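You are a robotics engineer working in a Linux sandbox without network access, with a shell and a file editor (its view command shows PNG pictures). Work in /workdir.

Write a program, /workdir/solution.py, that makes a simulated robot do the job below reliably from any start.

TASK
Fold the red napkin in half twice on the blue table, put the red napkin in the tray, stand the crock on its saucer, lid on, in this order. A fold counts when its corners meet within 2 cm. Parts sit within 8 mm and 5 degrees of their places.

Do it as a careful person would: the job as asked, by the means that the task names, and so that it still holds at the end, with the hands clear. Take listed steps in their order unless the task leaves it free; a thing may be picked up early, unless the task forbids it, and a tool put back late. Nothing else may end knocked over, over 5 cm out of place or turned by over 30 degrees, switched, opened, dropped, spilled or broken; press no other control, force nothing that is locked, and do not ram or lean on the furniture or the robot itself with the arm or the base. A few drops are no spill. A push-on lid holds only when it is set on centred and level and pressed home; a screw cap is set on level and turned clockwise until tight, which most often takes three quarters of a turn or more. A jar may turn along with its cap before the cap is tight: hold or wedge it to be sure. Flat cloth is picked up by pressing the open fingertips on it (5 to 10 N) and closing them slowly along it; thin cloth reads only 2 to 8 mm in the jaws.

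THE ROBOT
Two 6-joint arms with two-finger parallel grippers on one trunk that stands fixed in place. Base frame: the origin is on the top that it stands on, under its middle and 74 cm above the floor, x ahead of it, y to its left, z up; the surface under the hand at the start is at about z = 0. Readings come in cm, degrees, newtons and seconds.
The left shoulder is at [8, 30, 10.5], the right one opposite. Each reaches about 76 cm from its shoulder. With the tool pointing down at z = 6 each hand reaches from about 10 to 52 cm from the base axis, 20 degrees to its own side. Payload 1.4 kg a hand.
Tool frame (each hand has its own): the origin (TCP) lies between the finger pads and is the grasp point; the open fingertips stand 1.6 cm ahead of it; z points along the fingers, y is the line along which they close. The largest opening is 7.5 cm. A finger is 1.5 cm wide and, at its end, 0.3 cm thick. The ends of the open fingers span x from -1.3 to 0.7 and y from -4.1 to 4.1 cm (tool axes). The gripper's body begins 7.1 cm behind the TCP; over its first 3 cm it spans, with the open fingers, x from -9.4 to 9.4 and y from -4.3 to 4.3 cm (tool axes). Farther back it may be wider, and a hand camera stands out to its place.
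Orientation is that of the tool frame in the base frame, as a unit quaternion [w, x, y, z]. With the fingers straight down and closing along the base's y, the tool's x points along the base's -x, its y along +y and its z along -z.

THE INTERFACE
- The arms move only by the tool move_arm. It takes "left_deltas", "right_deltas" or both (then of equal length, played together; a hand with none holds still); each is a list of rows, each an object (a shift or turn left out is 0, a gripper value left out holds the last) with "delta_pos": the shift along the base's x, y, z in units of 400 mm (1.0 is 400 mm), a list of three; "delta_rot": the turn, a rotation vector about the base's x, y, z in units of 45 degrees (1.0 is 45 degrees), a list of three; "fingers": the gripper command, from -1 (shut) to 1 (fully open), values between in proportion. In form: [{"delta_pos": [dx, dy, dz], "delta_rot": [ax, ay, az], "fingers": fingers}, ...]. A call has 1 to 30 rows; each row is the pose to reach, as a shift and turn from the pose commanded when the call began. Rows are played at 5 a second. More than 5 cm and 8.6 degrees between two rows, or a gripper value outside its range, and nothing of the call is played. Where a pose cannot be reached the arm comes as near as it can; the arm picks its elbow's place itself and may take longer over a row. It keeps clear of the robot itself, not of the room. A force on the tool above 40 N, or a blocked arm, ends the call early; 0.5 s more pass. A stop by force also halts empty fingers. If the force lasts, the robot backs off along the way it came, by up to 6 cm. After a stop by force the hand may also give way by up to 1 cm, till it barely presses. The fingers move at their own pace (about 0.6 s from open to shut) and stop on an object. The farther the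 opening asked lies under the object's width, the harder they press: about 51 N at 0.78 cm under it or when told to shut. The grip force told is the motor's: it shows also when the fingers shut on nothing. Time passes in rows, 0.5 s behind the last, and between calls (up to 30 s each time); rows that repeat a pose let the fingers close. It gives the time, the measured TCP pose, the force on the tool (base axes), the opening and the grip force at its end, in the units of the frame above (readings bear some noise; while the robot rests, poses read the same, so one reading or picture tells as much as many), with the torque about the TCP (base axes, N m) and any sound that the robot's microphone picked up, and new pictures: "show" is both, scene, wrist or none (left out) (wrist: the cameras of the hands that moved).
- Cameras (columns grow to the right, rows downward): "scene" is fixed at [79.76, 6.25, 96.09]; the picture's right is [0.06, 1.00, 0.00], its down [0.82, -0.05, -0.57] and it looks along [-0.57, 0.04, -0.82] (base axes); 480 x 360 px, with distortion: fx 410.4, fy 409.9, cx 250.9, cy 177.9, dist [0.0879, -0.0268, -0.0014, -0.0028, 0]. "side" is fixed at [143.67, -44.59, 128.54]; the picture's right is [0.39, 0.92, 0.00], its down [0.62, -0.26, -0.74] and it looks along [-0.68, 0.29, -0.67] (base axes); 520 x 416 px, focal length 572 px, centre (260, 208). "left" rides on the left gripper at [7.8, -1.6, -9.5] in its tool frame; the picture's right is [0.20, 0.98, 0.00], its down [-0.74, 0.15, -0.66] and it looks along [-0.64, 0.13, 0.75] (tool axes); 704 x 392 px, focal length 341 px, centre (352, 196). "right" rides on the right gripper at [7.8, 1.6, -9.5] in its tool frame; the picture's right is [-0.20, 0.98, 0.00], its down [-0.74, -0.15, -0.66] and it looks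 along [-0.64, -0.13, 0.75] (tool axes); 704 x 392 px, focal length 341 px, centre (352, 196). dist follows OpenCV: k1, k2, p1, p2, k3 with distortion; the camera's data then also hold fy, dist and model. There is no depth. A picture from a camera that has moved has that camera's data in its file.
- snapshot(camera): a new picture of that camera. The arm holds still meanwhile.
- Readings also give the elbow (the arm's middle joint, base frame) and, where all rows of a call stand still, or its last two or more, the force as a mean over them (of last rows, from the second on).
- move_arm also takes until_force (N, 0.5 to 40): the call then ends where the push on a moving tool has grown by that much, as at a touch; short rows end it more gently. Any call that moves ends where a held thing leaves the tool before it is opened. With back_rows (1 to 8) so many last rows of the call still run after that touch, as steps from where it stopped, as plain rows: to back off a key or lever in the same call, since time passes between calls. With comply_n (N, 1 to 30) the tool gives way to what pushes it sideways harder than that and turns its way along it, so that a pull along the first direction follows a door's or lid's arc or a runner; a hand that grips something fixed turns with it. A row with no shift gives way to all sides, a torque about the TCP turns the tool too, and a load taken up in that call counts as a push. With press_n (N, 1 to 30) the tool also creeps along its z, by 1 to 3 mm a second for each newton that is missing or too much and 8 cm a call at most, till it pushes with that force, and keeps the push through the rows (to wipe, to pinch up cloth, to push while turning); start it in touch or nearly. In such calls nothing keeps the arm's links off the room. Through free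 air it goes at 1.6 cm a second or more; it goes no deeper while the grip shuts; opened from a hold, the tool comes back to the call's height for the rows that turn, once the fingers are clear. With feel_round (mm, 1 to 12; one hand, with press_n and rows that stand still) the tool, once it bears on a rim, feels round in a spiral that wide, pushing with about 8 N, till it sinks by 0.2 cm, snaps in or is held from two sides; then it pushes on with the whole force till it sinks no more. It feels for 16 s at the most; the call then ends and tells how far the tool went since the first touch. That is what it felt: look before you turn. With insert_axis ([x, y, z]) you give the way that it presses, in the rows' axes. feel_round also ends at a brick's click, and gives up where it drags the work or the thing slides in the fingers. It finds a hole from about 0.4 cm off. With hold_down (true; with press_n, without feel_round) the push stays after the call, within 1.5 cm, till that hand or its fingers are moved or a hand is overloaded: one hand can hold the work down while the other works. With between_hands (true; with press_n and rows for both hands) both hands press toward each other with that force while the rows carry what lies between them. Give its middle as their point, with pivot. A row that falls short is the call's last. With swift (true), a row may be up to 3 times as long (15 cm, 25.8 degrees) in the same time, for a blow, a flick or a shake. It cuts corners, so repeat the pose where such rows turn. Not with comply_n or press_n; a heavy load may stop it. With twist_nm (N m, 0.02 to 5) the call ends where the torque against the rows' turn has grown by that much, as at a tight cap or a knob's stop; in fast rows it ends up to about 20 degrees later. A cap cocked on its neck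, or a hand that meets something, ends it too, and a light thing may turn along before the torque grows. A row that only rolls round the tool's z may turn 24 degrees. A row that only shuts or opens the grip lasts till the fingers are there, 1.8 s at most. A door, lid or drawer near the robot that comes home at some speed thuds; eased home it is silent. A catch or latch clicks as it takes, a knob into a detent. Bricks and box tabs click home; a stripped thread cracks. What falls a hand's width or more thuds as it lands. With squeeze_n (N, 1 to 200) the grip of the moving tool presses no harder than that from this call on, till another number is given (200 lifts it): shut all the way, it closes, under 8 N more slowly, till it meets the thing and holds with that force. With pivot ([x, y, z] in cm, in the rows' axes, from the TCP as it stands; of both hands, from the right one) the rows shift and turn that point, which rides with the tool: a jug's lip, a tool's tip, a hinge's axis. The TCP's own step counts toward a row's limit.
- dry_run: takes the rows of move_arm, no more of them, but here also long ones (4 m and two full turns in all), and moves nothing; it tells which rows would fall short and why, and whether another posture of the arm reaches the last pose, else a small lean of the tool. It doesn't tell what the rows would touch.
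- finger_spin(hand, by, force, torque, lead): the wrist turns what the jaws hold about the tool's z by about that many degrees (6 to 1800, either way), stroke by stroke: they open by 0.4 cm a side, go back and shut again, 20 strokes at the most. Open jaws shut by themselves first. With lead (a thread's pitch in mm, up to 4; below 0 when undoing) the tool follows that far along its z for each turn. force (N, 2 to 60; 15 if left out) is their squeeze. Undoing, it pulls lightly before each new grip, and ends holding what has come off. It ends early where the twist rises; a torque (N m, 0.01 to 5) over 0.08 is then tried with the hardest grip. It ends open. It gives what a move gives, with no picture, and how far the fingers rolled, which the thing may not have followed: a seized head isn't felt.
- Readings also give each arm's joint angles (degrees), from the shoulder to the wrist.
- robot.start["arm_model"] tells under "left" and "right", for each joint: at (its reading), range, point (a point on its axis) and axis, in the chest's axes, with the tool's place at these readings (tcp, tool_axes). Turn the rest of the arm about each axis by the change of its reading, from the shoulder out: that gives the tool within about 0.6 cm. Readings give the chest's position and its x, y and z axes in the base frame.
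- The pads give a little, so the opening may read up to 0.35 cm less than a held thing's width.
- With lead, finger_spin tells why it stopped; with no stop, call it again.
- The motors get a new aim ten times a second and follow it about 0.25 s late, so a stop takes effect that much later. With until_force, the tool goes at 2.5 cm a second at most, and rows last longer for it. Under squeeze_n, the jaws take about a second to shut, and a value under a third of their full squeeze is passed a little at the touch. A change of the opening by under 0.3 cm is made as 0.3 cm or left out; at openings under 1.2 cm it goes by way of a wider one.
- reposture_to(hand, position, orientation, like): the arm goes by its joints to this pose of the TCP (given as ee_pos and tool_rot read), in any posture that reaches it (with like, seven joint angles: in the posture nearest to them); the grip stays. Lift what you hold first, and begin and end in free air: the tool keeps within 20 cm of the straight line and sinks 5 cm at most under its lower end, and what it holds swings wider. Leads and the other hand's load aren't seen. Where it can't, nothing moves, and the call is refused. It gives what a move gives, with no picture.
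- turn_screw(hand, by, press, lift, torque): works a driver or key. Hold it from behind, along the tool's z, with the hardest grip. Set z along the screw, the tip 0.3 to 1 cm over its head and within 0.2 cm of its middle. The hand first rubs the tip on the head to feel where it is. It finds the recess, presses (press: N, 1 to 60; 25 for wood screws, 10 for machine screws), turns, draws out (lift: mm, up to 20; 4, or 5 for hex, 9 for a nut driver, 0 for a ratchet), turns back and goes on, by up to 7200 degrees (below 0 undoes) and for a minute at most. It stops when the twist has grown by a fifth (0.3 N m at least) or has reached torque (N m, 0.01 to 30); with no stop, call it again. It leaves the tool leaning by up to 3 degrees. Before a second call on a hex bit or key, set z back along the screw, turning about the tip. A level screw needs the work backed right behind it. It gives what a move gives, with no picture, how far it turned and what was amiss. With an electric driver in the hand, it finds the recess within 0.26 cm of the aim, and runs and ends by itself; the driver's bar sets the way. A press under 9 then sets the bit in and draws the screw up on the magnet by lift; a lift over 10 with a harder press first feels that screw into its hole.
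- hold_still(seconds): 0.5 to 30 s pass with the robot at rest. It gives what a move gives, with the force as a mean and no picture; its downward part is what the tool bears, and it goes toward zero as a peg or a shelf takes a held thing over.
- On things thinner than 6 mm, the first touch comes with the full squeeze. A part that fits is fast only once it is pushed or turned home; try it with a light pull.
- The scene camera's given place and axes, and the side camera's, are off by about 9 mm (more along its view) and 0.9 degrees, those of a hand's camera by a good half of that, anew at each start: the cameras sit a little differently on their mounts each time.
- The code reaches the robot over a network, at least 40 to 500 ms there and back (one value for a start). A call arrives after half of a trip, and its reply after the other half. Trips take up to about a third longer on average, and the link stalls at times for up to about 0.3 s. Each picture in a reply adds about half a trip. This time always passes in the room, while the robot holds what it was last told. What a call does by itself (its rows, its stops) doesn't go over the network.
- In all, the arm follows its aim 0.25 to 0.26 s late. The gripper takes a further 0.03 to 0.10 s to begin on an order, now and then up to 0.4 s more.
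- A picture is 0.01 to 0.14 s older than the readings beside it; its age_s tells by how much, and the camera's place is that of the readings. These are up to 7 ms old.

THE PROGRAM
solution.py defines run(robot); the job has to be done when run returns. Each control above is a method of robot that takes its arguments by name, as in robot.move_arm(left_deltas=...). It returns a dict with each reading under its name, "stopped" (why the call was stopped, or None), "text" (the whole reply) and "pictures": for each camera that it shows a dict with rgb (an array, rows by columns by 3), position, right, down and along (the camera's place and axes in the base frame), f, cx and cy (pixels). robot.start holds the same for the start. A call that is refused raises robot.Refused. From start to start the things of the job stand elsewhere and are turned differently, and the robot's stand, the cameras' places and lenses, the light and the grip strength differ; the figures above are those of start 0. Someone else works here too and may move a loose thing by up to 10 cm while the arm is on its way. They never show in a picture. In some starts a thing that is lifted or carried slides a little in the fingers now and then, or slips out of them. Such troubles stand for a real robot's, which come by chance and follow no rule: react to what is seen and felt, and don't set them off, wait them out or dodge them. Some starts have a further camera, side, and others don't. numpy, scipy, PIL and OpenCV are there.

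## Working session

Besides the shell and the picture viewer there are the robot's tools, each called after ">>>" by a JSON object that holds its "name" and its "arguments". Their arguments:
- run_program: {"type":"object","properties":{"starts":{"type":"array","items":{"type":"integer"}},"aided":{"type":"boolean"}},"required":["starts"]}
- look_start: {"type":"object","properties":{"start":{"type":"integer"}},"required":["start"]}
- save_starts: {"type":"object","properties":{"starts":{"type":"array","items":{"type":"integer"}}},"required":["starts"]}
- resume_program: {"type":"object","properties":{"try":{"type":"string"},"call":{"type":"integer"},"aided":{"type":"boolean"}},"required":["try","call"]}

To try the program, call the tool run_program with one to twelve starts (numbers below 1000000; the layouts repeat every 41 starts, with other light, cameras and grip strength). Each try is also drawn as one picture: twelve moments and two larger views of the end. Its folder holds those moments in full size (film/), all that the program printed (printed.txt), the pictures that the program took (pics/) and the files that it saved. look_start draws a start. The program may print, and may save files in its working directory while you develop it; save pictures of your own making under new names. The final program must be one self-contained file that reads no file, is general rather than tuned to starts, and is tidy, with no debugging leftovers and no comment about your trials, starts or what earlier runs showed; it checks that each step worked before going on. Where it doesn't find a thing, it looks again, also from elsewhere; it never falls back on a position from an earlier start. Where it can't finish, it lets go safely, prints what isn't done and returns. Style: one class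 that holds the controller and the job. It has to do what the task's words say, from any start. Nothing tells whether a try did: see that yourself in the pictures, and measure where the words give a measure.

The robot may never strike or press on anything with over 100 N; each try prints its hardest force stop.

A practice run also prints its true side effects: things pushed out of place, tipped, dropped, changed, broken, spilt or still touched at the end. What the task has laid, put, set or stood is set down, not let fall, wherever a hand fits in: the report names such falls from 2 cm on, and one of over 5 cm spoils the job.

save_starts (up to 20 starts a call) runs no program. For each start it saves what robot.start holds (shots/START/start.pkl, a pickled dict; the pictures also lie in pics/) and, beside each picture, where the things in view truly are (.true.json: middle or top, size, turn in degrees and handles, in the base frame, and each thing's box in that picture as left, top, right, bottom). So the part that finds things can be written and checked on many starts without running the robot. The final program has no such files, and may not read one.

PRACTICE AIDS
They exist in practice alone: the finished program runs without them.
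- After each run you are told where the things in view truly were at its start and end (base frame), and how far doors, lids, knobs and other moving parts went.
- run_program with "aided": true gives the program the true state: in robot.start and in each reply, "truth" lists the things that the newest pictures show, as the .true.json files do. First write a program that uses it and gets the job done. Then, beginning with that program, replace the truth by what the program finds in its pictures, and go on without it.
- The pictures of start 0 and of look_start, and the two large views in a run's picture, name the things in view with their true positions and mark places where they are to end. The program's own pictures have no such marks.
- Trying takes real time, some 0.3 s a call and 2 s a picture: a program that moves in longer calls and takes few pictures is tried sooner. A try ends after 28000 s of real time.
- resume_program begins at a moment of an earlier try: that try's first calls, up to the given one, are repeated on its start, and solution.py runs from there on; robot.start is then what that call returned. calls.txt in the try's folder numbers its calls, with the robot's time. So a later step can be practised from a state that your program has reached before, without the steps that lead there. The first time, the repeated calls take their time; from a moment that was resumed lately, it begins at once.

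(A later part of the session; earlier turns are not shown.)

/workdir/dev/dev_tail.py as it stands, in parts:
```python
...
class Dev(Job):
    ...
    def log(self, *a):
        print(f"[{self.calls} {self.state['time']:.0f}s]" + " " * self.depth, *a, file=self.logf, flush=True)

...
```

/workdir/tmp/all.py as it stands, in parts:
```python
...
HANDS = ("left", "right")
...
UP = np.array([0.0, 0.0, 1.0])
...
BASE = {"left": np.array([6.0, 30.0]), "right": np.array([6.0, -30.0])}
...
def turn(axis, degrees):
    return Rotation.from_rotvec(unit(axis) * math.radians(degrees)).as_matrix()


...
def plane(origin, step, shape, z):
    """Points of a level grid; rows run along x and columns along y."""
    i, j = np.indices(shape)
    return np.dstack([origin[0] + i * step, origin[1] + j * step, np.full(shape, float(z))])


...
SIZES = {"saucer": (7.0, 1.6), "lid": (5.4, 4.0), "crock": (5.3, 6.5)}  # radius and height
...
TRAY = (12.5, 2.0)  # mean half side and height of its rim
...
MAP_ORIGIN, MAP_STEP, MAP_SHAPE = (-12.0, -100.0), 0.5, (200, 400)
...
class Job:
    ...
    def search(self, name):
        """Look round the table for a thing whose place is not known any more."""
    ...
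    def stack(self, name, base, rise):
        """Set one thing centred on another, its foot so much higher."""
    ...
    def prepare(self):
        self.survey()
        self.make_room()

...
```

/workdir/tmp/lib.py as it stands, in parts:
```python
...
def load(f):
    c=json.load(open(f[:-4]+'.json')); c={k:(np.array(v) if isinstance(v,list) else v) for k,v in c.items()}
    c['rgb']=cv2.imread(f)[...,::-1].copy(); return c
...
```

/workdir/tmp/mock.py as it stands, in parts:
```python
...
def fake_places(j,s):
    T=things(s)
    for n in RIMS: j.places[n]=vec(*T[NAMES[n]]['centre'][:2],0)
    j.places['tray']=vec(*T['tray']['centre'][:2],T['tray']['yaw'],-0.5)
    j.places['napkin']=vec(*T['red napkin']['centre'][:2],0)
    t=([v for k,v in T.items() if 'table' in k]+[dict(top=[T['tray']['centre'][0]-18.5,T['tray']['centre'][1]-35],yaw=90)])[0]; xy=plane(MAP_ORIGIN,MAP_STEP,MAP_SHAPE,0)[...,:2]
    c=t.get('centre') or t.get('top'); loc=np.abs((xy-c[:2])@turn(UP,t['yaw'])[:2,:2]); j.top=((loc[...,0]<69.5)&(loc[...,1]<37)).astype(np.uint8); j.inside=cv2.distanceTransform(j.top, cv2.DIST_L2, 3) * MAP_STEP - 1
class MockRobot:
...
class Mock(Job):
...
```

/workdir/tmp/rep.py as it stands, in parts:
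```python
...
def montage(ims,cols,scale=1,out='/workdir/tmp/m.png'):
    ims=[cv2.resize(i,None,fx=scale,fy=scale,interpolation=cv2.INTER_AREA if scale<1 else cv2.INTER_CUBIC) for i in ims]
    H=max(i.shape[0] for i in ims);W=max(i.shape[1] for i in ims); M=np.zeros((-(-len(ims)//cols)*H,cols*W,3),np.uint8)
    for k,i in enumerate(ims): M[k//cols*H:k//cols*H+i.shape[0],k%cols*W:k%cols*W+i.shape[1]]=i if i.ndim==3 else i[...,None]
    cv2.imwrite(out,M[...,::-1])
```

```bash
cd /workdir; cat > tmp/g2.py <<'E'
# corners of the quartered napkin in its own frame (u: along 2nd fold's way, v: along 1st fold's way), relative to the bottom corner A
import re,glob,sys,numpy as np
np.set_printoptions(precision=1,suppress=True,linewidth=200,floatmode='fixed',sign=' ')
def arr(l,n=0): return np.array(eval(re.findall(r'\[\[.*?\]\]',l)[n]))
unit=lambda v:v/np.linalg.norm(v)
for d in sorted(sum((glob.glob(f'runs/{a}*') for a in sys.argv[1:]),[])):
    L=open(d+'/log.txt').read().split('\n')
    S=[(n,arr(L[n-1]),arr(L[n])) for n in range(len(L)) if ' nap ' in L[n] and 'map area' in L[n-1]]
    flat=half=ids=None
    for n,box,c in S:
        D=np.linalg.norm(c[:,None]-c[None],axis=2); side=[D[k,(k+1)%4] for k in range(4)]
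        if min(side)>26: flat=c; half=ids=None; continue
        if flat is None: continue
        ps=min(([(0, 1), (3, 2)], [(1, 2), (0, 3)]), key=lambda ps: sum(D[a,b] for a, b in ps))
        if D.max()>26 and max(D[p] for p in ps)<6:
            if half is None:
                mv=lambda a:np.linalg.norm(c[a]-flat[a])
                pairs=[(a,b) if mv(a)>mv(b) else (b,a) for a,b in ps]
            half=c; hbox=box; ids=None; continue
        if D.max()<8 and half is not None:
            k=np.linalg.norm(box-c[:,:2].mean(0),axis=1).argmin(); e=[unit(box[k]-box[k-1]),unit(box[k]-box[(k+1)%4])]
            if ids is None:
                pairs.sort(key=lambda p:np.linalg.norm(c[p[1]]-half[p[1]])); (B,A),(C,Dd)=pairs; ids=[A,B,C,Dd]
                u=unit((half[A]-half[Dd])[:2]); v=np.array([-u[1],u[0]]); v*=np.sign(v@(half[A,:2]-hbox.mean(0))); hand=np.sign(np.cross(u,v))
                print(d[5:], ' half: B-A',np.array([u,v])@(half[B]-half[A])[:2],'C-D',np.array([-u,v])@(half[C]-half[Dd])[:2])
            if np.sign(np.cross(*e))!=hand: e=e[::-1]
            m=unit(e[0]+e[1]); p=unit(e[0]-e[1]); F=np.array([m+p,m-p])/2**.5
            tags=[l.split(']')[1].split()[0:2] for l in L[n:n+8] if re.search('FOLD2|SHIFT|TRAY',l)]
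            print('   ',L[n][:11],*[f"{nm} {F@(c[i]-c[ids[0]])[:2]} z{c[i,2]}" for nm,i in zip('BCD',ids[1:])],'A z',c[ids[0],2],f'max {D.max():.1f}',*tags[:1])
E
python3 tmp/g2.py 017 018 023 025 2>&1 | grep -v Deprec | grep -v "np.cross"
```

```text
017_start492  half: B-A [-0.7  0.3] C-D [-0.7  0.3]
    [209 318s]  B [-0.4  0.5] z0.3 C [-0.3  0.9] z0.7 D [-1.7 -0.9] z0.9 A z 0.1 max 2.2
    [222 335s]  B [-0.4  0.5] z0.3 C [-0.5  1.2] z1.0 D [-1.7 -0.7] z0.9 A z 0.1 max 2.2 ['FOLD2', '(2.0,']
    [238 367s]  B [-0.2  0.3] z1.0 C [-0.5  0.3] z1.7 D [-1.6 -1.1] z1.6 A z 0.7 max 2.1 ['TRAY', '(1.8,']
017_start577  half: B-A [ 0.6 -0.6] C-D [-0.6  0.2]
    [197 293s]  B [ 0.6 -0.6] z0.1 C [ 1.1 -0.1] z1.0 D [ 1.0  0.2] z1.0 A z 0.1 max 1.4
    [208 308s]  B [ 0.6 -0.7] z0.1 C [ 1.2  0.2] z0.7 D [ 1.1  0.0] z0.8 A z 0.1 max 1.3 ['FOLD2', '(0.9,']
    [226 343s]  B [-1.2 -1.3] z0.7 C [-3.2 -2.2] z0.7 D [-4.0 -4.2] z0.7 A z 0.7 max 5.8 ['TRAY', '(2.1,']
017_start657  half: B-A [-0.8 -1.2] C-D [-0.0 -0.7]
    [212 324s]  B [-0.9 -1.2] z0.2 C [ 0.2 -1.2] z1.2 D [-0.3 -1.4] z1.1 A z 0.1 max 1.7
    [221 337s]  B [-1.1 -1.3] z0.2 C [ 0.3 -1.0] z0.6 D [-0.1 -1.1] z0.7 A z 0.1 max 1.7 ['FOLD2', '(1.5,']
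    [240 373s]  B [-0.7 -1.0] z0.8 C [-0.2 -1.6] z1.7 D [-1.5 -1.3] z1.2 A z 0.7 max 2.0 ['TRAY', '(1.4,']
    [283 419s]  B [-0.6 -1.1] z0.8 C [ 0.0 -1.6] z1.7 D [-1.3 -1.4] z1.2 A z 0.7 max 2.0
    [296 436s]  B [-0.5 -1.2] z0.8 C [ 0.2 -1.7] z1.7 D [-0.9 -1.6] z1.3 A z 0.7 max 2.0
    [311 467s]  B [ 2.7  2.7] z1.1 C [-4.9  3.9] z0.1 D [-3.7 -1.7] z0.0 A z 0.3 max 7.8
017_start708  half: B-A [-1.5  1.6] C-D [ 0.6 -1.1]
    [287 522s]  B [-1.3  1.7] z0.2 C [-3.4 -2.4] z4.2 D [-2.7 -0.8] z2.5 A z 0.8 max 6.1
    [299 541s]  B [-1.3  1.7] z0.1 C [-4.3 -2.3] z2.3 D [-2.8 -0.5] z2.0 A z 0.9 max 5.5 ['FOLD2', '(2.4,']
    [318 581s]  B [ 0.8  0.3] z2.6 C [-0.6 -5.4] z0.7 D [ 1.5 -3.5] z0.7 A z 2.3 max 6.1
017_start888  half: B-A [-0.9 -0.6] C-D [-0.2  0.2]
    [335 501s]  B [-0.8 -0.5] z0.5 C [-0.2 -0.1] z1.9 D [-1.4 -1.3] z3.1 A z 0.6 max 3.1
    [347 517s]  B [-0.0 -0.1] z0.4 C [ 0.1  0.1] z0.9 D [-0.5 -0.2] z1.8 A z 0.3 max 1.6 ['FOLD2', '(1.1,']
    [365 549s]  B [-0.0 -0.2] z1.0 C [-0.1 -0.9] z1.5 D [-2.1 -0.5] z2.0 A z 0.9 max 2.4 ['TRAY', '(2.1,']
017_start931  half: B-A [ 0.9 -0.8] C-D [-1.0  2.1]
    [224 351s]  B [ 0.8 -0.7] z0.4 C [ 2.8 -1.3] z1.1 D [ 0.6 -3.6] z1.6 A z 0.1 max 3.9
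    [237 368s]  B [ 0.7 -0.6] z0.4 C [ 2.8 -1.2] z1.0 D [ 0.4 -3.6] z1.5 A z 0.1 max 3.9 ['FOLD2', '(3.4,']
018_start206  half: B-A [-0.2 -1.4] C-D [-0.5 -1.0]
    [234 336s]  B [ 0.3 -1.7] z0.3 C [-0.3 -1.3] z1.4 D [-4.2 -1.1] z0.8 A z 0.3 max 4.6
    [245 351s]  B [ 0.3 -1.7] z0.3 C [-0.0 -1.3] z0.7 D [-3.3 -0.9] z0.3 A z 0.2 max 3.7 ['FOLD2', '(3.3,']
    [268 384s]  B [ 0.7 -2.2] z0.8 C [ 0.7 -0.4] z1.5 D [-3.7  0.5] z1.2 A z 0.7 max 5.2
    [279 400s]  B [ 0.1 -2.9] z0.8 C [ 0.3 -0.9] z1.1 D [-3.9  0.1] z1.3 A z 0.7 max 5.0
    [290 413s]  B [ 0.2 -2.9] z0.8 C [ 0.3 -0.9] z1.1 D [-3.9  0.1] z1.3 A z 0.7 max 5.0
    [295 417s]  B [ 0.2 -2.9] z0.8 C [ 0.3 -0.9] z1.1 D [-3.9  0.1] z1.3 A z 0.7 max 5.0
018_start345  half: B-A [-0.5 -1.7] C-D [-0.3 -0.1]
    [239 329s]  B [-0.3 -1.7] z0.8 C [-0.0 -0.7] z0.6 D [-1.7 -1.5] z1.7 A z 0.1 max 2.8
    [250 344s]  B [-0.1 -1.6] z0.6 C [ 0.0 -0.6] z0.5 D [-1.4 -1.0] z1.4 A z 0.1 max 2.1 ['FOLD2', '(1.7,']
    [275 387s]  B [ 3.7 -3.6] z0.8 C [ 4.7 -2.3] z0.7 D [ 3.3 -2.2] z1.7 A z 0.9 max 5.2
    [280 393s]  B [ 3.8 -3.6] z0.8 C [ 4.7 -2.3] z0.7 D [ 3.3 -2.1] z1.7 A z 0.9 max 5.2 ['TRAY', '(4.0,']
    [287 401s]  B [ 3.5 -3.9] z0.8 C [ 4.5 -2.6] z0.7 D [ 3.1 -2.4] z1.7 A z 0.9 max 5.2
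    [298 416s]  B [ 2.8 -4.1] z0.8 C [ 4.0 -2.7] z0.7 D [ 2.5 -2.3] z1.7 A z 0.9 max 5.0
018_start372  half: B-A [ 0.5 -0.7] C-D [-1.6 -2.4]
    [447 654s]  B [ 0.3 -0.8] z0.2 C [ 0.2 -3.1] z1.0 D [ 0.6 -1.0] z1.2 A z 0.1 max 3.3
    [458 670s]  B [ 0.4 -0.7] z0.2 C [ 0.6 -2.7] z0.8 D [ 0.6 -0.8] z0.3 A z 0.1 max 2.9 ['FOLD2', '(2.0,']
018_start439  half: B-A [-1.4 -2.9] C-D [-0.5 -0.6]
    [469 650s]  B [-1.4 -3.4] z0.3 C [ 0.1 -1.1] z0.8 D [-0.3 -0.5] z0.8 A z 0.1 max 3.7
    [482 667s]  B [-1.5 -3.4] z0.3 C [ 0.0 -1.1] z0.7 D [-0.5 -0.3] z0.4 A z 0.1 max 3.7 ['FOLD2', '(2.8,']
018_start494  half: B-A [-0.4 -2.1] C-D [-0.5 -1.4]
    [439 611s]  B [-0.4 -1.2] z1.9 C [-0.1 -1.5] z1.3 D [-1.4 -0.3] z2.9 A z 0.1 max 3.1
    [448 622s]  B [-0.3 -0.4] z1.3 C [-0.2 -1.4] z0.8 D [-0.9  0.1] z1.8 A z 0.1 max 2.0 ['FOLD2', '(1.9,']
    [471 658s]  B [ 4.2  1.4] z0.8 C [ 4.2  0.9] z0.9 D [ 3.7  2.2] z1.2 A z 0.7 max 4.5
    [476 665s]  B [ 4.2  1.5] z0.8 C [ 4.2  1.0] z0.9 D [ 3.7  2.3] z1.2 A z 0.7 max 4.5
018_start540  half: B-A [-1.9 -3.1] C-D [-0.2 -1.5]
    [270 373s]  B [-1.8 -3.1] z0.4 C [-0.4 -2.3] z1.8 D [-0.9 -0.9] z0.5 A z 0.1 max 3.6
    [281 389s]  B [-2.2 -3.3] z0.2 C [-0.5 -2.3] z1.4 D [-1.0 -0.8] z0.2 A z 0.1 max 4.0 ['FOLD2', '(2.3,']
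    [300 415s]  B [-0.8 -3.6] z1.4 C [ 0.7 -1.7] z2.1 D [ 0.1 -0.3] z0.8 A z 0.7 max 3.7
    [309 426s]  B [-0.9 -3.4] z1.2 C [ 0.9 -1.3] z1.8 D [ 0.1  0.2] z0.7 A z 0.7 max 3.7 ['TRAY', '(2.8,']
    [316 432s]  B [-0.8 -3.4] z1.2 C [ 0.9 -1.3] z1.8 D [ 0.1  0.2] z0.7 A z 0.7 max 3.7
025_start1446  half: B-A [ 2.4 -0.9] C-D [-3.4  2.5]
    [192 322s]  B [ 2.4 -1.0] z0.6 C [-0.2  0.3] z1.3 D [ 1.9 -1.5] z0.5 A z 0.8 max 3.0 ['FOLD2', '(2.9,']
    [215 359s]  B [ 2.3 -0.4] z0.7 C [ 1.7 -0.3] z2.0 D [ 2.8 -2.3] z0.7 A z 0.1 max 3.7 ['SHIFT', '2']
025_start1579  half: B-A [ 0.5 -0.3] C-D [ 1.7 -0.3]
    [234 334s]  B [ 0.6 -0.3] z0.1 C [-2.4 -1.2] z1.7 D [-1.0 -2.1] z0.5 A z 0.1 max 3.5 ['FOLD2', '(2.1,']
    [256 364s]  B [ 1.4 -0.6] z0.1 C [-0.8  0.9] z1.9 D [ 0.1 -0.1] z1.4 A z 0.1 max 3.2 ['SHIFT', '0']
    [276 391s]  B [-0.9  2.2] z0.1 C [-2.1 -0.6] z1.4 D [-0.4 -1.2] z1.2 A z 0.1 max 3.6 ['SHIFT', '2']
025_start1622  half: B-A [-1.8  2.4] C-D [ 0.2  0.2]
    [141 219s]  B [-1.7  2.2] z1.0 C [-2.5  4.4] z1.4 D [-1.5  4.4] z1.4 A z 0.4 max 5.1 ['FOLD2', '(2.8,']
    [170 267s]  B [-2.6  4.9] z1.0 C [-2.4  3.9] z2.3 D [-1.1  3.8] z0.8 A z 0.4 max 5.6 ['SHIFT', '2']
    [190 299s]  B [-3.4  6.2] z0.1 C [-1.3  5.4] z1.2 D [-1.4  5.8] z1.0 A z 0.4 max 7.1 ['SHIFT', '0']
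025_start1797  half: B-A [-2.2  1.6] C-D [ 2.3  0.3]
    [257 357s]  B [-2.8  1.3] z1.1 C [-4.3  2.4] z2.3 D [-3.9  1.5] z0.2 A z 0.1 max 5.4 ['FOLD2', '(3.3,']
    [281 389s]  B [-4.5  2.1] z0.1 C [-5.4  3.3] z2.1 D [-4.2  2.0] z0.1 A z 0.1 max 6.6 ['SHIFT', '2']
```

```bash
cd /workdir; cat > tmp/g3.py <<'E'
import re,glob,sys,numpy as np
np.set_printoptions(precision=1,suppress=True,linewidth=200,floatmode='fixed',sign=' ')
unit=lambda v:v/np.linalg.norm(v)
A=lambda s:np.array(eval(s))
for d in sorted(glob.glob('runs/017_*')):
    L=open(d+'/log.txt').read().split('\n')
    for i,l in enumerate(L):
        if 'OVER 2' not in l: continue
        ends,true=[A(x) for x in re.findall(r'\[\[.*?\]\]',l)]
        tips=np.array([A(re.search(rf"'{h}': '(\[.*?\])'",l).group(1)) for h in ('left','right')])
        r=next((x for x in L[i:] if 'RELEASE' in x),None)
        if r is None: continue
        land=np.array([A(re.search(rf"'{h}': '(\[.*?\])'",r).group(1)) for h in ('left','right')])
        P=[x for x in L[i:] if 'PAIRS' in x][:3]
        V=[np.array([A(y) for y in re.findall(r'(?<!b)\[[-0-9., ]+\]',x.split('PAIRS')[1])]) for x in P]
        Bs=[np.array([A(y) for y in re.findall(r'b(\[[-0-9., ]+\])',x)]) for x in P]
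        if np.linalg.norm(true[0]-ends[0])>10: true=true[::-1]; V=[v[::-1] for v in V]; Bs=[b[::-1] for b in Bs]
        lat=unit(ends[0]-ends[1]); way=np.array([lat[1],-lat[0]])
        pin=[x for x in L[:i] if ' pinch ' in x and ' at ' in x][-2:]
        print(d[5:],l.split(' w ')[-1], r.split('lean')[1])
        for k in range(2):
            s=(1,-1)[k]
            inset=31.4-(true[k]-tips[k,:2])@way
            pred=(land[k,:2]-true[k])@way-Bs[0][k,0]+inset
            print(f'   drag {(true[k]-ends[k])@way:5.1f} {(true[k]-ends[k])@lat*s:5.1f} inset {inset:5.1f} latin {(true[k]-tips[k,:2])@lat*s:5.1f} landlat {(true[k]-land[k,:2])@lat*s:5.1f} z {land[k,2]} pred {pred:5.1f} held {V[0][k]*(1,s,1)} lies {V[1][k]*(1,s,1)} stroked {V[2][k]*(1,s,1)} resid {V[1][k,0]-pred:5.1f} {V[2][k,0]-pred:5.1f}')
E
python3 tmp/g3.py; grep -h "OVER 2" runs/017_start931/log.txt
```

```text
017_start492 [0.24, 0.16]  [16, 29]
   drag  -1.0   0.0 inset   2.8 latin   1.2 landlat   1.4 z 0.9 pred   1.0 held [-1.5 -1.5  0.9] lies [-0.4 -1.1  1.0] stroked [ 0.4 -0.7  0.6] resid  -1.4  -0.6
   drag  -1.2  -0.0 inset   2.3 latin   1.7 landlat   1.9 z 0.9 pred   1.1 held [-1.2 -2.0  0.6] lies [-0.0 -1.0  1.4] stroked [ 0.2 -0.7  1.0] resid  -1.1  -0.9
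017_start577 [0.23, 0.15]  [18, 22]
   drag  -0.7   0.3 inset   3.6 latin   1.6 landlat   2.0 z 2.3 pred   0.3 held [-2.4 -2.2  2.7] lies [-1.0 -1.2  0.1] stroked [ 0.2 -0.6  0.0] resid  -1.3  -0.1
   drag  -0.6  -0.2 inset   2.9 latin   1.5 landlat   1.1 z 2.3 pred  -0.5 held [-2.3 -1.2  4.0] lies [-0.8  0.3  0.5] stroked [-0.6  0.6  0.0] resid  -0.3  -0.1
017_start624 [0.16, 0.16]  [21, 20]
   drag  -0.9  -0.4 inset   2.6 latin   1.7 landlat   1.5 z 2.2 pred   0.4 held [-2.4 -0.8  2.7] lies [-0.4  0.5  0.0] stroked [-0.1  0.6  0.0] resid  -0.8  -0.5
   drag  -0.7   0.2 inset   2.5 latin   1.3 landlat   2.2 z 1.8 pred   2.1 held [-0.7 -2.5  1.4] lies [ 0.6 -1.9  1.7] stroked [ 1.0 -1.5  1.4] resid  -1.5  -1.1
017_start657 [0.16, 0.16]  [39, 11]
   drag  -0.2  -1.0 inset   3.0 latin  -0.2 landlat   1.5 z 1.2 pred  -1.8 held [-3.9 -1.2  1.7] lies [-1.9  0.2 -0.2] stroked [-0.7 -0.0  0.1] resid  -0.1   1.1
   drag  -1.3   0.4 inset   3.0 latin   2.3 landlat   1.2 z 0.7 pred  -0.2 held [-2.9 -1.2  1.0] lies [-1.3 -0.8  0.1] stroked [-1.2 -0.9  0.1] resid  -1.1  -1.0
017_start708 [0.17, 0.14]  [18, 22]
   drag  -1.1  -0.5 inset   2.4 latin   1.4 landlat   1.0 z 0.6 pred  -0.9 held [-3.0 -0.7  1.3] lies [-2.1  0.0  0.6] stroked [-1.1  0.8  0.4] resid  -1.2  -0.2
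   drag  -2.3   0.3 inset   3.6 latin   1.2 landlat   1.9 z 0.7 pred   3.2 held [-0.2 -1.4  0.9] lies [ 1.6 -1.2  0.0] stroked [ 1.8 -1.3 -0.6] resid  -1.6  -1.4
017_start801 [0.17, 0.2]  [20, 19]
   drag  -1.1  -0.6 inset   2.9 latin   1.6 landlat   1.5 z 2.3 pred   0.2 held [-2.6 -1.6  2.3] lies [ 0.4 -0.4  0.6] stroked [ 0.5 -0.3  0.6] resid   0.2   0.3
   drag  -1.3  -0.1 inset   4.2 latin   1.7 landlat   2.1 z 2.3 pred   0.7 held [-2.3 -2.2  3.0] lies [-0.7 -0.6 -0.1] stroked [-0.3 -0.5  0.1] resid  -1.4  -1.0
017_start827 [0.13, 0.19]  [20, 30]
   drag  -2.2  -0.2 inset   3.2 latin   1.0 landlat   1.4 z 1.5 pred   0.9 held [-2.2 -0.6  2.7] lies [-0.3 -0.8  0.5] stroked [ 0.0 -0.7  0.5] resid  -1.2  -0.9
   drag  -1.2   0.1 inset   2.6 latin   1.9 landlat   1.9 z 0.7 pred  -0.8 held [-4.1 -0.5  2.0] lies [-2.3  0.2  0.1] stroked [-2.0  0.4  0.0] resid  -1.5  -1.2
017_start888 [0.19, 0.17]  [20, 23]
   drag  -0.6  -0.5 inset   3.5 latin   0.5 landlat   1.2 z 1.0 pred  -0.3 held [-2.9 -1.6  1.5] lies [-1.7 -1.3  0.2] stroked [-1.6 -1.1  0.2] resid  -1.4  -1.3
   drag  -2.1   0.1 inset   3.4 latin   1.8 landlat   1.1 z 0.9 pred   1.3 held [-2.4 -1.0 -0.3] lies [-0.6 -0.0  0.5] stroked [-0.3  0.4  0.2] resid  -1.9  -1.6
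017_start888 [0.17, 0.19]  [19, 22]
   drag  -0.6   0.1 inset   2.8 latin   0.8 landlat   1.2 z 0.9 pred   0.2 held [-2.1 -1.7  0.6] lies [-0.5 -0.8  1.4] stroked [ 0.2 -0.2  0.6] resid  -0.7  -0.0
   drag  -1.6  -0.4 inset   3.5 latin   1.8 landlat   1.6 z 0.7 pred   1.5 held [-1.9 -1.2  1.2] lies [-1.4 -0.9  0.8] stroked [-0.6 -0.9  0.2] resid  -2.9  -2.1
017_start931 [0.17, 0.14]  [21, 20]
   drag  -0.9  -1.0 inset   3.3 latin   1.7 landlat   1.7 z 2.3 pred  -0.7 held [-3.5 -0.9  4.5] lies [-1.1  0.8  0.5] stroked [-0.7  1.0  0.3] resid  -0.4  -0.0
   drag  -2.4   0.5 inset   3.9 latin   1.1 landlat   1.3 z 2.4 pred   2.8 held [-1.3 -1.0  2.3] lies [ 1.8 -0.7  0.3] stroked [ 2.2 -0.8  0.0] resid  -1.0  -0.6
017_start979 [0.21, 0.15]  [21, 21]
   drag  -0.9  -0.4 inset   3.4 latin   0.4 landlat   1.5 z 2.3 pred   0.6 held [-2.3 -1.1  2.7] lies [-0.4 -1.2  0.1] stroked [-0.6 -1.4 -0.2] resid  -1.0  -1.2
   drag  -1.3  -0.2 inset   3.3 latin   2.0 landlat   1.0 z 2.0 pred  -0.1 held [-3.7 -1.7  1.4] lies [-1.5 -1.0  1.6] stroked [-0.6  0.3  1.3] resid  -1.4  -0.5
[161 266s]  OVER 2 ends [[47.2, 9.1], [49.0, -21.6]] true [[46.4, 8.1], [46.6, -22.2]] {'left': '[18.4, 4.8, 1.6]', 'right': '[19.1, -22.7, 2.1]'} w [0.17, 0.14]
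```

```bash
cd /workdir; cat >> tmp/g3.py <<'E'
            rows.append([(land[k,:2]-true[k])@way-Bs[0][k,0],inset,land[k,2],(true[k]-tips[k,:2])@lat*s,(true[k]-land[k,:2])@lat*s+Bs[0][k,1]*s,V[1][k,0],V[2][k,0],V[2][k,1]*s,(ends[k]-tips[k,:2])@way])
R=np.array(rows); np.set_printoptions(precision=2)
for name,y,cols in (('lies',5,[0]),('stroked',6,[0]),('stroked',6,[0,1]),('stroked',6,[0,1,2]),('stroked',6,[0,2]),('lat',7,[4]),('lat',7,[3,4])):
    X=np.c_[R[:,cols],np.ones(len(R))]; b=np.linalg.lstsq(X,R[:,y],rcond=None)[0]; print(name,cols,b,(X@b-R[:,y]).std())
print(R.mean(0),R.std(0))
E
sed -i 's/^A=lambda/rows=[]\nA=lambda/' tmp/g3.py; python3 tmp/g3.py | tail -8; for d in runs/018_*; do grep -B40 FOLD1 $d/log.txt | grep " pinch .* at " | sed -E 's/.*op ([0-9.]+) .* w ([0-9.]+)(.*)/\1 \2\3/' | tr '\n' '|'; echo; done | grep .; sed -n '/^def drift/,/^def [a-z]/p' dev_bak018/p3_cloth.py
```

```text
lies [0] [ 0.76  1.36] 0.6231355837646642
stroked [0] [ 0.67  1.57] 0.6346623221274535
stroked [0, 1] [ 0.68  0.54 -0.07] 0.576738657806479
stroked [0, 1, 2] [ 0.72  0.34  0.45 -0.02] 0.4984603312414146
stroked [0, 2] [ 0.71  0.52  0.91] 0.5222890620244185
lat [4] [-0.24  0.02] 0.7266747949302079
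lat [3, 4] [ 0.50 -0.54 -0.20] 0.6778033900337632
[-2.62  3.13  1.50  1.35  1.51 -0.64 -0.18 -0.34 29.47] [ 1.10  0.49  0.70  0.57  0.37  1.05  0.97  0.73  0.59]
5.2 0.0 corner 0 at 6.2|5.2 0.2 corner 3 at 0.7|4.0 0.2 corner 0 at 1.2|5.2 0.17 corner 0 at 1.3|5.2 0.17 corner 3 at 2.3|
4.0 0.18 corner 3 at 0.5|4.0 0.14 corner 0 at 1.2|4.0 0.17 corner 3 at 0.6|4.0 0.19 corner 0 at 0.3|
5.2 0.19 corner 1 at 0.8|5.2 0.17 corner 2 at 0.6|5.2 0.19 corner 1 at 1.3|5.2 0.17 corner 2 at 2.3|
4.0 0.17 corner 3 at 2.2|4.0 0.15 corner 2 at 0.4|4.0 0.21 corner 3 at 0.2|4.0 0.19 corner 2 at 0.4|5.2 0.19 corner 1 at 1.4|5.2 0.17 corner 2 at 1.4|5.2 0.19 corner 1 at 1.1|5.2 0.17 corner 2 at 1.3|
4.0 0.16 corner 1 at 1.9|4.0 0.0 corner 2 at 3.8|4.0 0.0 corner 2 at 2.5|5.0 0.16 corner 2 at 0.4|
5.2 0.18 corner 0 at 0.7|5.2 0.18 corner 1 at 0.3|5.2 0.16 corner 0 at 1.7|5.2 0.18 corner 1 at 0.5|
4.0 0.17 corner 0 at 1.5|4.0 0.17 corner 3 at 0.5|4.0 0.17 corner 0 at 0.5|4.0 0.17 corner 3 at 2.1|
def drift(before, after, point):
    """How well the pattern round a point is found again in a later picture, and how far it has shifted."""
    def patch(view, half):
        return sample(view["is"]["red"].astype(np.float32), project(view, plane(point - half, 0.1, (20 * half + 1,) * 2, 0.3))[0])
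    fit = cv2.matchTemplate(patch(after, 10), patch(before, 5), cv2.TM_CCOEFF_NORMED)
    return fit.max(), 0.1 * np.array(np.unravel_index(fit.argmax(), fit.shape)) - 5
```

```bash
cd /workdir; cat tmp/mock.py; cat tmp/mockall.sh; cat dev/p7_crock.py | sed -n 1,155p; grep -n "SIZES\b.*=\|^TRAY\|^STUFF\|^RIMS\|^APART" dev/p[12]*.py
```

```text
"""Kinematic dry run of the whole job on the layouts' true places."""
exec(open('/workdir/tmp/rep.py').read())
import traceback, time
def fake_places(j,s):
    T=things(s)
    for n in RIMS: j.places[n]=vec(*T[NAMES[n]]['centre'][:2],0)
    j.places['tray']=vec(*T['tray']['centre'][:2],T['tray']['yaw'],-0.5)
    j.places['napkin']=vec(*T['red napkin']['centre'][:2],0)
    t=([v for k,v in T.items() if 'table' in k]+[dict(top=[T['tray']['centre'][0]-18.5,T['tray']['centre'][1]-35],yaw=90)])[0]; xy=plane(MAP_ORIGIN,MAP_STEP,MAP_SHAPE,0)[...,:2]
    c=t.get('centre') or t.get('top'); loc=np.abs((xy-c[:2])@turn(UP,t['yaw'])[:2,:2]); j.top=((loc[...,0]<69.5)&(loc[...,1]<37)).astype(np.uint8); j.inside=cv2.distanceTransform(j.top, cv2.DIST_L2, 3) * MAP_STEP - 1
class MockRobot:
    class Refused(Exception): pass
    def __init__(s):
        st=pickle.load(open('/workdir/shots/0/start.pkl','rb')); s.start={k:v for k,v in st.items() if k!='pictures'}; s.st=dict(s.start); s.notes=[]; s.stage=''; s.t=0; s.thick=0.2
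    def reposture_to(s,**kw): return s.st
    def move_arm(s,swift=False,**kw):
        st=dict(s.st,stopped=None,text=''); n=0; tracks={}
        for h in HANDS:
            p0,R0=vec(*s.st[h+'_ee_pos']),from_quat(s.st[h+'_tool_rot']); rows=kw.get(h+'_deltas'); tracks[h]=[joints(h,p0,R0)]
            if not rows: continue
            pp,RR=p0,R0; n=len(rows); tracks[h]=[]
            for r in rows:
                p=p0+40*vec(*r['delta_pos']); R=Rotation.from_rotvec(45*vec(*r['delta_rot']),degrees=True).as_matrix()@R0
                k=3 if swift else 1
                if np.linalg.norm(p-pp)>5*k or np.linalg.norm(rotvec(R@RR.T))>8.6*k: s.notes.append((s.stage,'ROW',h,np.linalg.norm(p-pp).round(1),np.linalg.norm(rotvec(R@RR.T)).round(1)))
                assert -1<=r['fingers']<=1
                pp,RR=p,R; q=joints(h,p,R); tracks[h].append(q)
                if slack(q)<-1: s.notes.append((s.stage,'limit',h,np.round(q).tolist()))
                if gap(body(h,q)[7:],np.vstack([body(h,q)[:2],[*BASE[h],4,5]]))<-0.3 or gap(body(h,q)[2:],POLE)<3: s.notes.append((s.stage,'self',h))
            st[h+'_ee_pos']=p.tolist(); st[h+'_tool_rot']=to_quat(R); w=(r['fingers']+1)*3.75
            st[h+'_width']=w if w>0 else (s.st[h+'_width'] if s.st[h+'_width']<0.1 or s.st[h+'_width']==s.thick else (s.thick if p[2]<3.5 or s.thick>0.41 and p[2]<12 else 0))
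        g=min(gap(body('left',tracks['left'][min(i,len(tracks['left'])-1)]),body('right',tracks['right'][min(i,len(tracks['right'])-1)])) for i in range(n))
        if g<3: s.notes.append((s.stage,'gap',round(g,1)))
        if g<3 and os.environ.get('V'):
            for i in range(n):
                q=[tracks[h][min(i,len(tracks[h])-1)] for h in HANDS]; a,b=body('left',q[0]),body('right',q[1]); D=np.linalg.norm(a[:,None,:3]-b[None,:,:3],axis=2)-a[:,None,3]-b[None,:,3]
                if D.min()==g: print(s.stage,i,n,round(g,1),np.unravel_index(D.argmin(),D.shape),a[-1,:3].round(),b[-1,:3].round(),np.round(q[0]),np.round(q[1]))
        s.t+=0.2*n+0.9; s.st=st; return st
def poly(P):
    P=np.array(P)[:,:2]; pts=plane(P.mean(0)-40,CELL,(CELLS,CELLS),0)[...,:2]; m=np.zeros((CELLS,CELLS),np.uint8)
    cv2.fillPoly(m,[np.round((P-pts[0,0])/CELL).astype(np.int32)[:,::-1]],1); return shape_of(pts,m,m*1.0)
class Mock(Job):
    def look(s,name): return None
    def command(s,hand,p,R):
        try: return super().command(hand,p,R)
        except Unfinished:
            raise Unfinished(f"reach {hand} {p} r {np.linalg.norm(p[:2]-BASE[hand]):.0f} az {heading(p[:2]-BASE[hand]):.0f} y {R[:,1]} z {R[:,2]}")
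    def survey(s): s.swing(REST)
    def locate(s,name,hand):
        s.visit({hand:s.lookout(hand,outline(name,s.places[name])[::4],0.0)},0.0); return s.places[name]
    def rect(s,c,a,b,R=None):
        R=s.axes if R is None else R
        return [c+R@vec(u*a/2,v*b/2,0) for u,v in ((1,1),(-1,1),(-1,-1),(1,-1))]
    def map_napkin(s,hands,guess,matters=None,sharp=0):
        hand=min(hands,key=lambda h: np.linalg.norm(guess.mean(0)[:2]-BASE[h])); s.visit({hand:s.lookout(hand,guess,0.0)},0.0)
        F=s.far; k=s.script.pop(0)
        if k=='half' and guess[0,2]>0.9: k='quarter' if guess[0,2]<1.5 else 'tray'
        if k=='heap':
            if np.linalg.norm(s.places['napkin'][:2]-BASE[s.near])>57: s.script.insert(0,'heap'); P=ring(s.places['napkin'],8); s.places['napkin']=s.middle; return poly(P)
            return poly(ring(s.places['napkin'],8)*1+np.random.default_rng(0).normal(0,.3,(48,3)))
        if k=='drag': return poly([s.at(-4,-20,0,F),s.at(6,0,0,F),s.at(1,10,0,F),s.at(-8,0,0,F)])
        if k=='tri': return poly([s.at(-13,-18,0,F),s.at(8,0,0,F),s.at(-13,18,0,F)])
        if k=='near': return poly(s.rect(s.at(-1,0,0,F),24,31))
        if k=='messy': return poly(s.rect(s.at(-1,0,0,F),28,31))
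        if k=='skew': return poly(s.rect(s.at(1,0,0,F),28,28))
        if k=='flat': return poly(s.rect(s.middle,31,31))
        if k=='half': return poly(s.rect(guess.mean(0),15.4,31))
        if k=='quarter': return poly(s.rect(guess.mean(0),15.4,15.4))
        if k=='tray': return poly(s.rect(vec(*s.places['tray'][:2],0),15.4,15.4,turn(UP,s.places['tray'][2])))
    def stretch(s,middle,turns,span):
        span=36 if s.script[0]=='tri' else 29
        s.carry({h:[(middle+s.axes[:,1]*side*(span+2)/2,turns[h])] for h,side in zip(HANDS,(1,-1))}); return span
    def watch(s,*a): return []
    def best_place(s,boxes,costs):
        n=super().best_place(boxes,costs)
        s.robot.notes.append(('land',round(costs[n]),'room %.1f'%s.clearance(border(boxes[n])).min(),[(s.end_grip(*ends_of(boxes[n])[::k]) or '-')[0][0] for k in (1,-1)],boxes[n].mean(0).round().tolist()))
        s.robot.thick=0.2
        return n
    def fold_again(s,*a):
        s.robot.thick=0.4; return super().fold_again(*a)
    def move(s,name,goal,base=None):
        s.robot.thick={'crock':0.45,'lid':2.2}[name]; s.robot.notes.append((name,s.plan_move(name,s.places[name],goal)))
        r=super().move(name,goal,base); s.robot.thick=0.2; return r
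    def both(s,grip):
        r=super().both(grip)
        if r is None: s.robot.notes.append((s.robot.stage,'NOGRIP'))
        return r
    def leeway(s,poses):
        try: return super().leeway(poses)
        except Unfinished: raise Unfinished('leeway '+' '.join(f"{h} {p} x {R[:,0]} z {R[:,2]}" for h,p,R in poses if s.posture(h,p,R) is None))
    def smooth(s,box,ks):
        s.n=0; super().smooth(box,ks)
        if s.n<len(ks): s.robot.notes.append((s.robot.stage,'NOSTROKE',len(ks)-s.n))
    def stroke(s,grips): s.n+=len(grips); super().stroke(grips)
    def let_go(s,hands,opening=4.0):
        if opening==3.0: s.robot.notes.append((s.robot.stage[:6]+str(len(hands)),'lean',[round(math.degrees(math.acos(min(1,-s.pose(h)[1][2,2])))) for h in hands]))
        super().let_go(hands,opening)
def staged(name):
    inner=getattr(Mock,name)
    def call(s,*a,**k):
        old,s.robot.stage=s.robot.stage,name
        r=inner(s,*a,**k); s.robot.stage=old; return r
    setattr(Mock,name,call)
for n in ('spread','open_out','draw_out','lay_out','fold_once','fold_again','to_tray','stack','make_way','map_napkin','locate','lift_heap','take','take_side','smooth','carry_over'): staged(n)
measure=lambda views,name,place: np.array(place)
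if __name__=='__main__':
  for s in map(int,sys.argv[1:]):
    r=MockRobot(); j=Mock(r); t0=time.time()
    try: fake_places(j,s)
    except Exception as e: print(s,'no shot'); continue
    j.script=['heap','drag','tri','near','near','messy','flat',]+['half']*9; err=''; room=0
    try:
        j.prepare()
        sq=np.array([j.at(u,v,0,'left')[:2] for u in np.linspace(-15.6,15.6,17) for v in np.linspace(-15.6,15.6,17)]); room=j.clearance(sq).min()
        j.to_tray(j.fold_again(*j.fold_once(*j.spread()))); j.stack('crock','saucer',WELL); j.stack('lid','crock',SEAT); j.swing(REST)
    except Unfinished as e: err='UNFINISHED '+r.stage+' '+str(e)+' '+' < '.join(f.name for f in traceback.extract_tb(e.__traceback__)[::-1] if f.name!='call')
    notes=[]
    for n in r.notes:
        if n[:2] not in [m[:2] for m in notes]: notes.append(n)
    print(s,j.middle[:2],round(heading(j.axes[:,0])),j.near[0],f'room {room:.1f} t {r.t:.0f} cpu {time.time()-t0:.0f}',err,' '.join(' '.join(map(str,n)).replace("'",'')+';' for n in notes),flush=True)
cd /workdir; (python3 tmp/mock.py $(seq 0 2 38) > tmp/ma.txt 2>&1 & sleep 1; python3 tmp/mock.py $(seq 1 2 39) > tmp/mb.txt 2>&1; wait); sort -n tmp/ma.txt tmp/mb.txt | sed 's/ lean / /g; s/  */ /g; s/, /,/g; s/crock (.*;//' | cut -c1-250

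    # ------------------------------------------------------------ the crockery

    def locate(self, name, hand):
        """Measure from close by where a rigid thing stands, looking for it if it has left its place; the picture that shows it."""
        used, views = [], []
        for _ in range(6):
            place = self.places[name]
            used.append(self.lookout(hand, outline(name, place)[::4], 0.0, used))
            views += self.visit({hand: used[-1]}, 0.0)
            found = measure(views[-1:], name, place)
            if found is not None and np.linalg.norm(found[:2] - place[:2]) < 1.5:
                self.places[name] = found
                return views[-1]
            if found is None:
                views.append(self.look("scene"))
                found = self.spotted(views, name)
            if found is not None:
                self.places[name] = found
            elif len(used) == 3:
                self.search(name)
        raise Unfinished(f"the {name} is not to be seen")

    def grasp(self, name, hand, side, lean, yaw, place):
        """The tool's pose on the crock's rim or the lid's knob, when its foot is at a place."""
        aside, height, depth = GRASPS[name][:3]
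        R = tool(heading(place[:2] - BASE[hand]) + yaw, lean)
        # The fingers widen to one side, and the crock's round wall centres itself on them.
        wider = abs(aside) / 5 * (0.82 - lean / 40) * unit(R[:, 0] * (1, 1, 0))
        return place + height * UP + side * aside * R[:, 1] - depth * R[:, 2] + wider, R

    def way_over(self, name, hand, start, goal):
        """A way round the arm's base from above one place to above another, just high enough to pass the other things."""
        polar = [(np.linalg.norm(p[:2] - BASE[hand]), heading(p[:2] - BASE[hand])) for p in (start, goal)]
        count = 2 + int(np.linalg.norm(goal[:2] - start[:2]) / 2.5)
        way = np.array([vec(*BASE[hand], 0) + r * turn(UP, a)[:, 0] for r, a in np.linspace(*polar, count)])
        for other in STUFF:
            if other != name:
                top = self.places[other][2] + SIZES[other][1] if other in SIZES else TRAY[1]
                passing = distance_to(other, self.places[other], way[:, :2]) < SIZES[name][0] + 3.5
                way[:, 2] = np.maximum(way[:, 2], top * passing)
        return way + 1.8 * UP

    def plan_move(self, name, start, goal):
        """Hand, side of the rim, lean and first and last yaw with which a thing gets to a goal upright; or None."""
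        others = [[*self.places[n][:2], self.places[n][2] + z, r] for n, z, r in (("crock", 2, 6.5), ("lid", 0, 4.5))
                  if n != name and np.linalg.norm(self.places[n][:2] - start[:2]) > 3]

        def fits(yaw, place):
            balls = self.exactly(hand, *self.grasp(name, hand, side, lean, yaw, place), margin=2.5)
            return balls is not None and gap(balls, rested) > APART and (not others or gap(balls[6:-1], np.array(others)) > 0.3)
        for hand in sorted(HANDS, key=lambda h: max(np.linalg.norm(p[:2] - BASE[h]) for p in (start, goal))):
            rested, way = body(OTHER[hand], REST[OTHER[hand]]), self.way_over(name, hand, start, goal)
            for lean in (0, 5, 10, 15, 20, 25, 30, 35, 40, 45, -10, -20):
                options = []
                for side in (1, -1):
                    first, last = ([yaw for yaw in range(-100, 101, 20) if all(fits(yaw, p + z * UP) for z in (-1, 4))]
                                   for p in (start, goal))
                    options += [(abs(a - b) + abs(a) + abs(b), side, a, b) for a in first for b in last]
                for _, side, a, b in sorted(options)[:40]:
                    if all(map(fits, np.linspace(a, b, len(way)), way)):
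                        return hand, side, lean, a, b
        return None

    def move(self, name, goal, base=None):
        """Take the crock or the lid and set its foot down at a goal, perhaps on a base; False if it was missed or lost."""
        plan = self.plan_move(name, self.places[name], goal)
        if plan is None:
            raise Unfinished(f"the {name} cannot be reached")
        hand, side, lean, first, last = plan
        opening, thinnest = GRASPS[name][3:]
        pose = lambda place, yaw=first: self.grasp(name, hand, side, lean, yaw, place)
        held = lambda: self.holds(hand) and self.width(hand) > thinnest
        start, placed = self.places[name], False
        self.swing({OTHER[hand]: REST[OTHER[hand]], hand: self.command(hand, *self.within_reach(hand, *pose(start + 9 * UP)))},
                   {hand: opening})
        self.glide({hand: [pose(start + 4.2 * UP)]}, step=2.5)
        self.settle({hand: pose(start + 4.2 * UP)}, tries=2)
        seen = measure([self.look(hand)], name, start)
        if not self.watch(self.look("scene")) and (seen is None or np.linalg.norm(seen - start) < 1.5):
            start = start if seen is None else seen
            self.settle({hand: pose(start + 4.2 * UP)})
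            if self.nudge({hand: -4.2 * UP}, step=1.0):
                self.settle({hand: pose(start)}, tries=2)
                self.hold({hand: 0}, 2)
        if held():
            way = self.way_over(name, hand, start, goal)
            self.glide({hand: [pose(way[0])]}, step=1.5)
            self.settle({hand: pose(way[0])}, within=0.4, tries=2)
            sag = (self.true(hand, self.aimed(hand))[0][2] - self.pose(hand)[0][2]) * UP
            poses = [pose(p + sag, yaw) for p, yaw in zip(way, np.linspace(first, last, len(way)))]
            if held() and self.glide({hand: poses[1:]}, step=2.2) and held():
                if base and self.watch(self.look("scene"), [base]):
                    goal = vec(*self.places[base][:2], goal[2])
                    self.glide({hand: [pose(vec(*goal[:2], way[-1][2]) + sag, last)]}, step=2.2)
                self.set_down(name, hand, lambda place: pose(place, last), goal, way[-1][2])
                self.places[name], placed = np.array(goal), True
        self.hold({hand: opening})
        self.nudge({hand: 4 * UP})
        p, R = self.pose(hand)
        self.glide({hand: [self.within_reach(hand, p + 5 * UP, R)]})
        return placed

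    def set_down(self, name, hand, pose, goal, height):
        """From above the goal: see how the thing sits in the fingers, centre it and lower it till it stands."""
        over = goal + 1.6 * UP
        self.nudge({hand: (over[2] - height) * UP}, step=1.0)
        self.settle({hand: pose(over)})
        seen = measure([self.look(hand)], name, over + self.pose(hand)[0] - pose(over)[0])
        if seen is not None and (1.2 if name == "crock" else 0) < np.linalg.norm(seen - over) < 2.5:
            self.settle({hand: (self.pose(hand)[0] + (over - seen) * (1, 1, 0), pose(over)[1])}, within=0.1)
        self.nudge({hand: -2.5 * UP}, step=0.4, rest=1)

    def nearer_hand(self, name):
        return min(HANDS, key=lambda h: np.linalg.norm(self.places[name][:2] - BASE[h]))

    def stack(self, name, base, rise):
        """Set one thing centred on another, its foot so much higher."""
        for _ in range(6):
            if np.linalg.norm((self.places[name] - self.places[base])[:2]) > 5:
                self.locate(base, self.nearer_hand(base))
                self.locate(name, self.nearer_hand(name))
            goal = self.places[base] + rise * UP
            if self.plan_move(name, self.places[name], goal) is None:
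                reach = lambda xy: np.linalg.norm(xy - BASE[self.nearer_hand(base)], axis=2)
                self.park(name, lambda xy: np.abs(reach(xy) - 38), goal)
                self.locate(name, self.nearer_hand(name))
            placed = self.move(name, goal, base)
            view = self.locate(name, self.nearer_hand(name))
            under = measure([view], base, self.places[base]) if base == "saucer" else None
            if under is not None and np.linalg.norm(under - self.places[base]) < 2:
                self.places[base] = under
            if placed and np.linalg.norm((self.places[name] - self.places[base])[:2]) < 0.5:
                return
        raise Unfinished(f"the {name} is not centred on the {base}")

    def park(self, name, cost, goal=None):
        """Stand the crock or the lid at a free place of little cost, from which it gets on to a goal if one is given."""
        xy, room = self.room([n for n in STUFF if n != name])
        cost = cost(xy) + 0.3 * np.linalg.norm(xy - self.places[name][:2], axis=2) + 6 * np.maximum(SIZES[name][0] + 3 - room, 0)
        free = [vec(*p, 0) for p in xy.reshape(-1, 2)[np.argsort(cost.ravel())[:3000:40]]]
        for _ in range(4):
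            self.locate(name, self.nearer_hand(name))
            place = next((p for p in free if self.plan_move(name, self.places[name], p)
                          and (goal is None or self.plan_move(name, p, goal))), None)
            if place is None or self.move(name, place):
                return

    def make_way(self, name):
        """Stand the crock or the lid clear of the napkin and of where that is to be laid out."""
        def cost(xy):
            beside = np.abs((xy - self.middle[:2]) @ self.axes[:2, :2]).max(2) - SIDE / 2 - 3
            apart = np.linalg.norm(xy - self.places["napkin"][:2], axis=2) - 11
            return 6 * np.maximum(SIZES[name][0] + 3 - np.minimum(beside, apart), 0)
        self.park(name, cost)
dev/p1_geom.py:18:APART = 5.5  # least gap between the two arms
dev/p2_vision.py:86:SIZES = {"saucer": (7.0, 1.6), "lid": (5.4, 4.0), "crock": (5.3, 6.5)}  # radius and height
dev/p2_vision.py:87:RIMS = {"saucer": (7.0, 1.5), "lid": (5.4, 1.2), "crock": (4.75, 6.5)}  # the same of the edge that is measured
dev/p2_vision.py:91:TRAY = (12.5, 2.0)  # mean half side and height of its rim
dev/p2_vision.py:92:STUFF = {"saucer": "cream", "lid": "clay", "crock": "glaze", "tray": "wood"}  # what lies inside that edge
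```

```bash
cd /workdir; cat > tmp/lay2.py <<'E'
exec(open('/workdir/tmp/mock.py').read().split("if __name__")[0])
out={}
for s in range(40):
    r=MockRobot(); j=Mock(r)
    try: fake_places(j,s)
    except Exception: continue
    old={k:v.copy() for k,v in j.places.items()}; j.script=['heap']*9
    j.prepare(); out[s]=dict(old=old,places=j.places,middle=j.middle,axes=j.axes,near=j.near,far=j.far,inside=j.inside)
pickle.dump(out,open('tmp/zones.pkl','wb'))
E
timeout 500 python3 tmp/lay2.py; cat > tmp/lay3.py <<'E'
exec(open('/workdir/tmp/rep.py').read())
Z=pickle.load(open('tmp/zones.pkl','rb'))
def canvas(s,z,k=1.75):
    im=np.full((int(75*k),int(160*k),3),255,np.uint8); px=lambda p:np.round(np.stack([(80-np.array(p)[...,1])*k,(65-np.array(p)[...,0])*k],-1)).astype(np.int32)
    xy=plane(MAP_ORIGIN,MAP_STEP,MAP_SHAPE,0)[...,:2]; P=xy[z['inside']>0]
    cv2.fillConvexPoly(im,cv2.convexHull(px(P)),(215,225,250))
    t=z['places']['tray']; cv2.fillPoly(im,[px([t[:2]+turn(UP,t[2])[:2,:2]@(a*12,b*13) for a,b in ((1,1),(-1,1),(-1,-1),(1,-1))])],(200,160,100))
    cv2.polylines(im,[px([(z['middle']+z['axes']@(a*15.7,b*15.7,0))[:2] for a,b in ((1,1),(-1,1),(-1,-1),(1,-1))])],True,(220,0,0))
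    for n,c in (('saucer',(160,160,160)),('lid',(160,80,0)),('crock',(0,0,0))): cv2.circle(im,tuple(map(int,px(z['places'][n][:2]))),int(SIZES[n][0]*k),c,-1)
    for h in HANDS: cv2.circle(im,tuple(map(int,px(BASE[h]))),5,(0,120,0),-1)
    cv2.putText(im,str(s),(2,14),0,0.5,(0,0,0)); return im,px
if __name__=='__main__': montage([canvas(s,z)[0] for s,z in Z.items()],5)
E
rm -f tmp/m.png; python3 tmp/lay3.py
```

```text
(no output)
```

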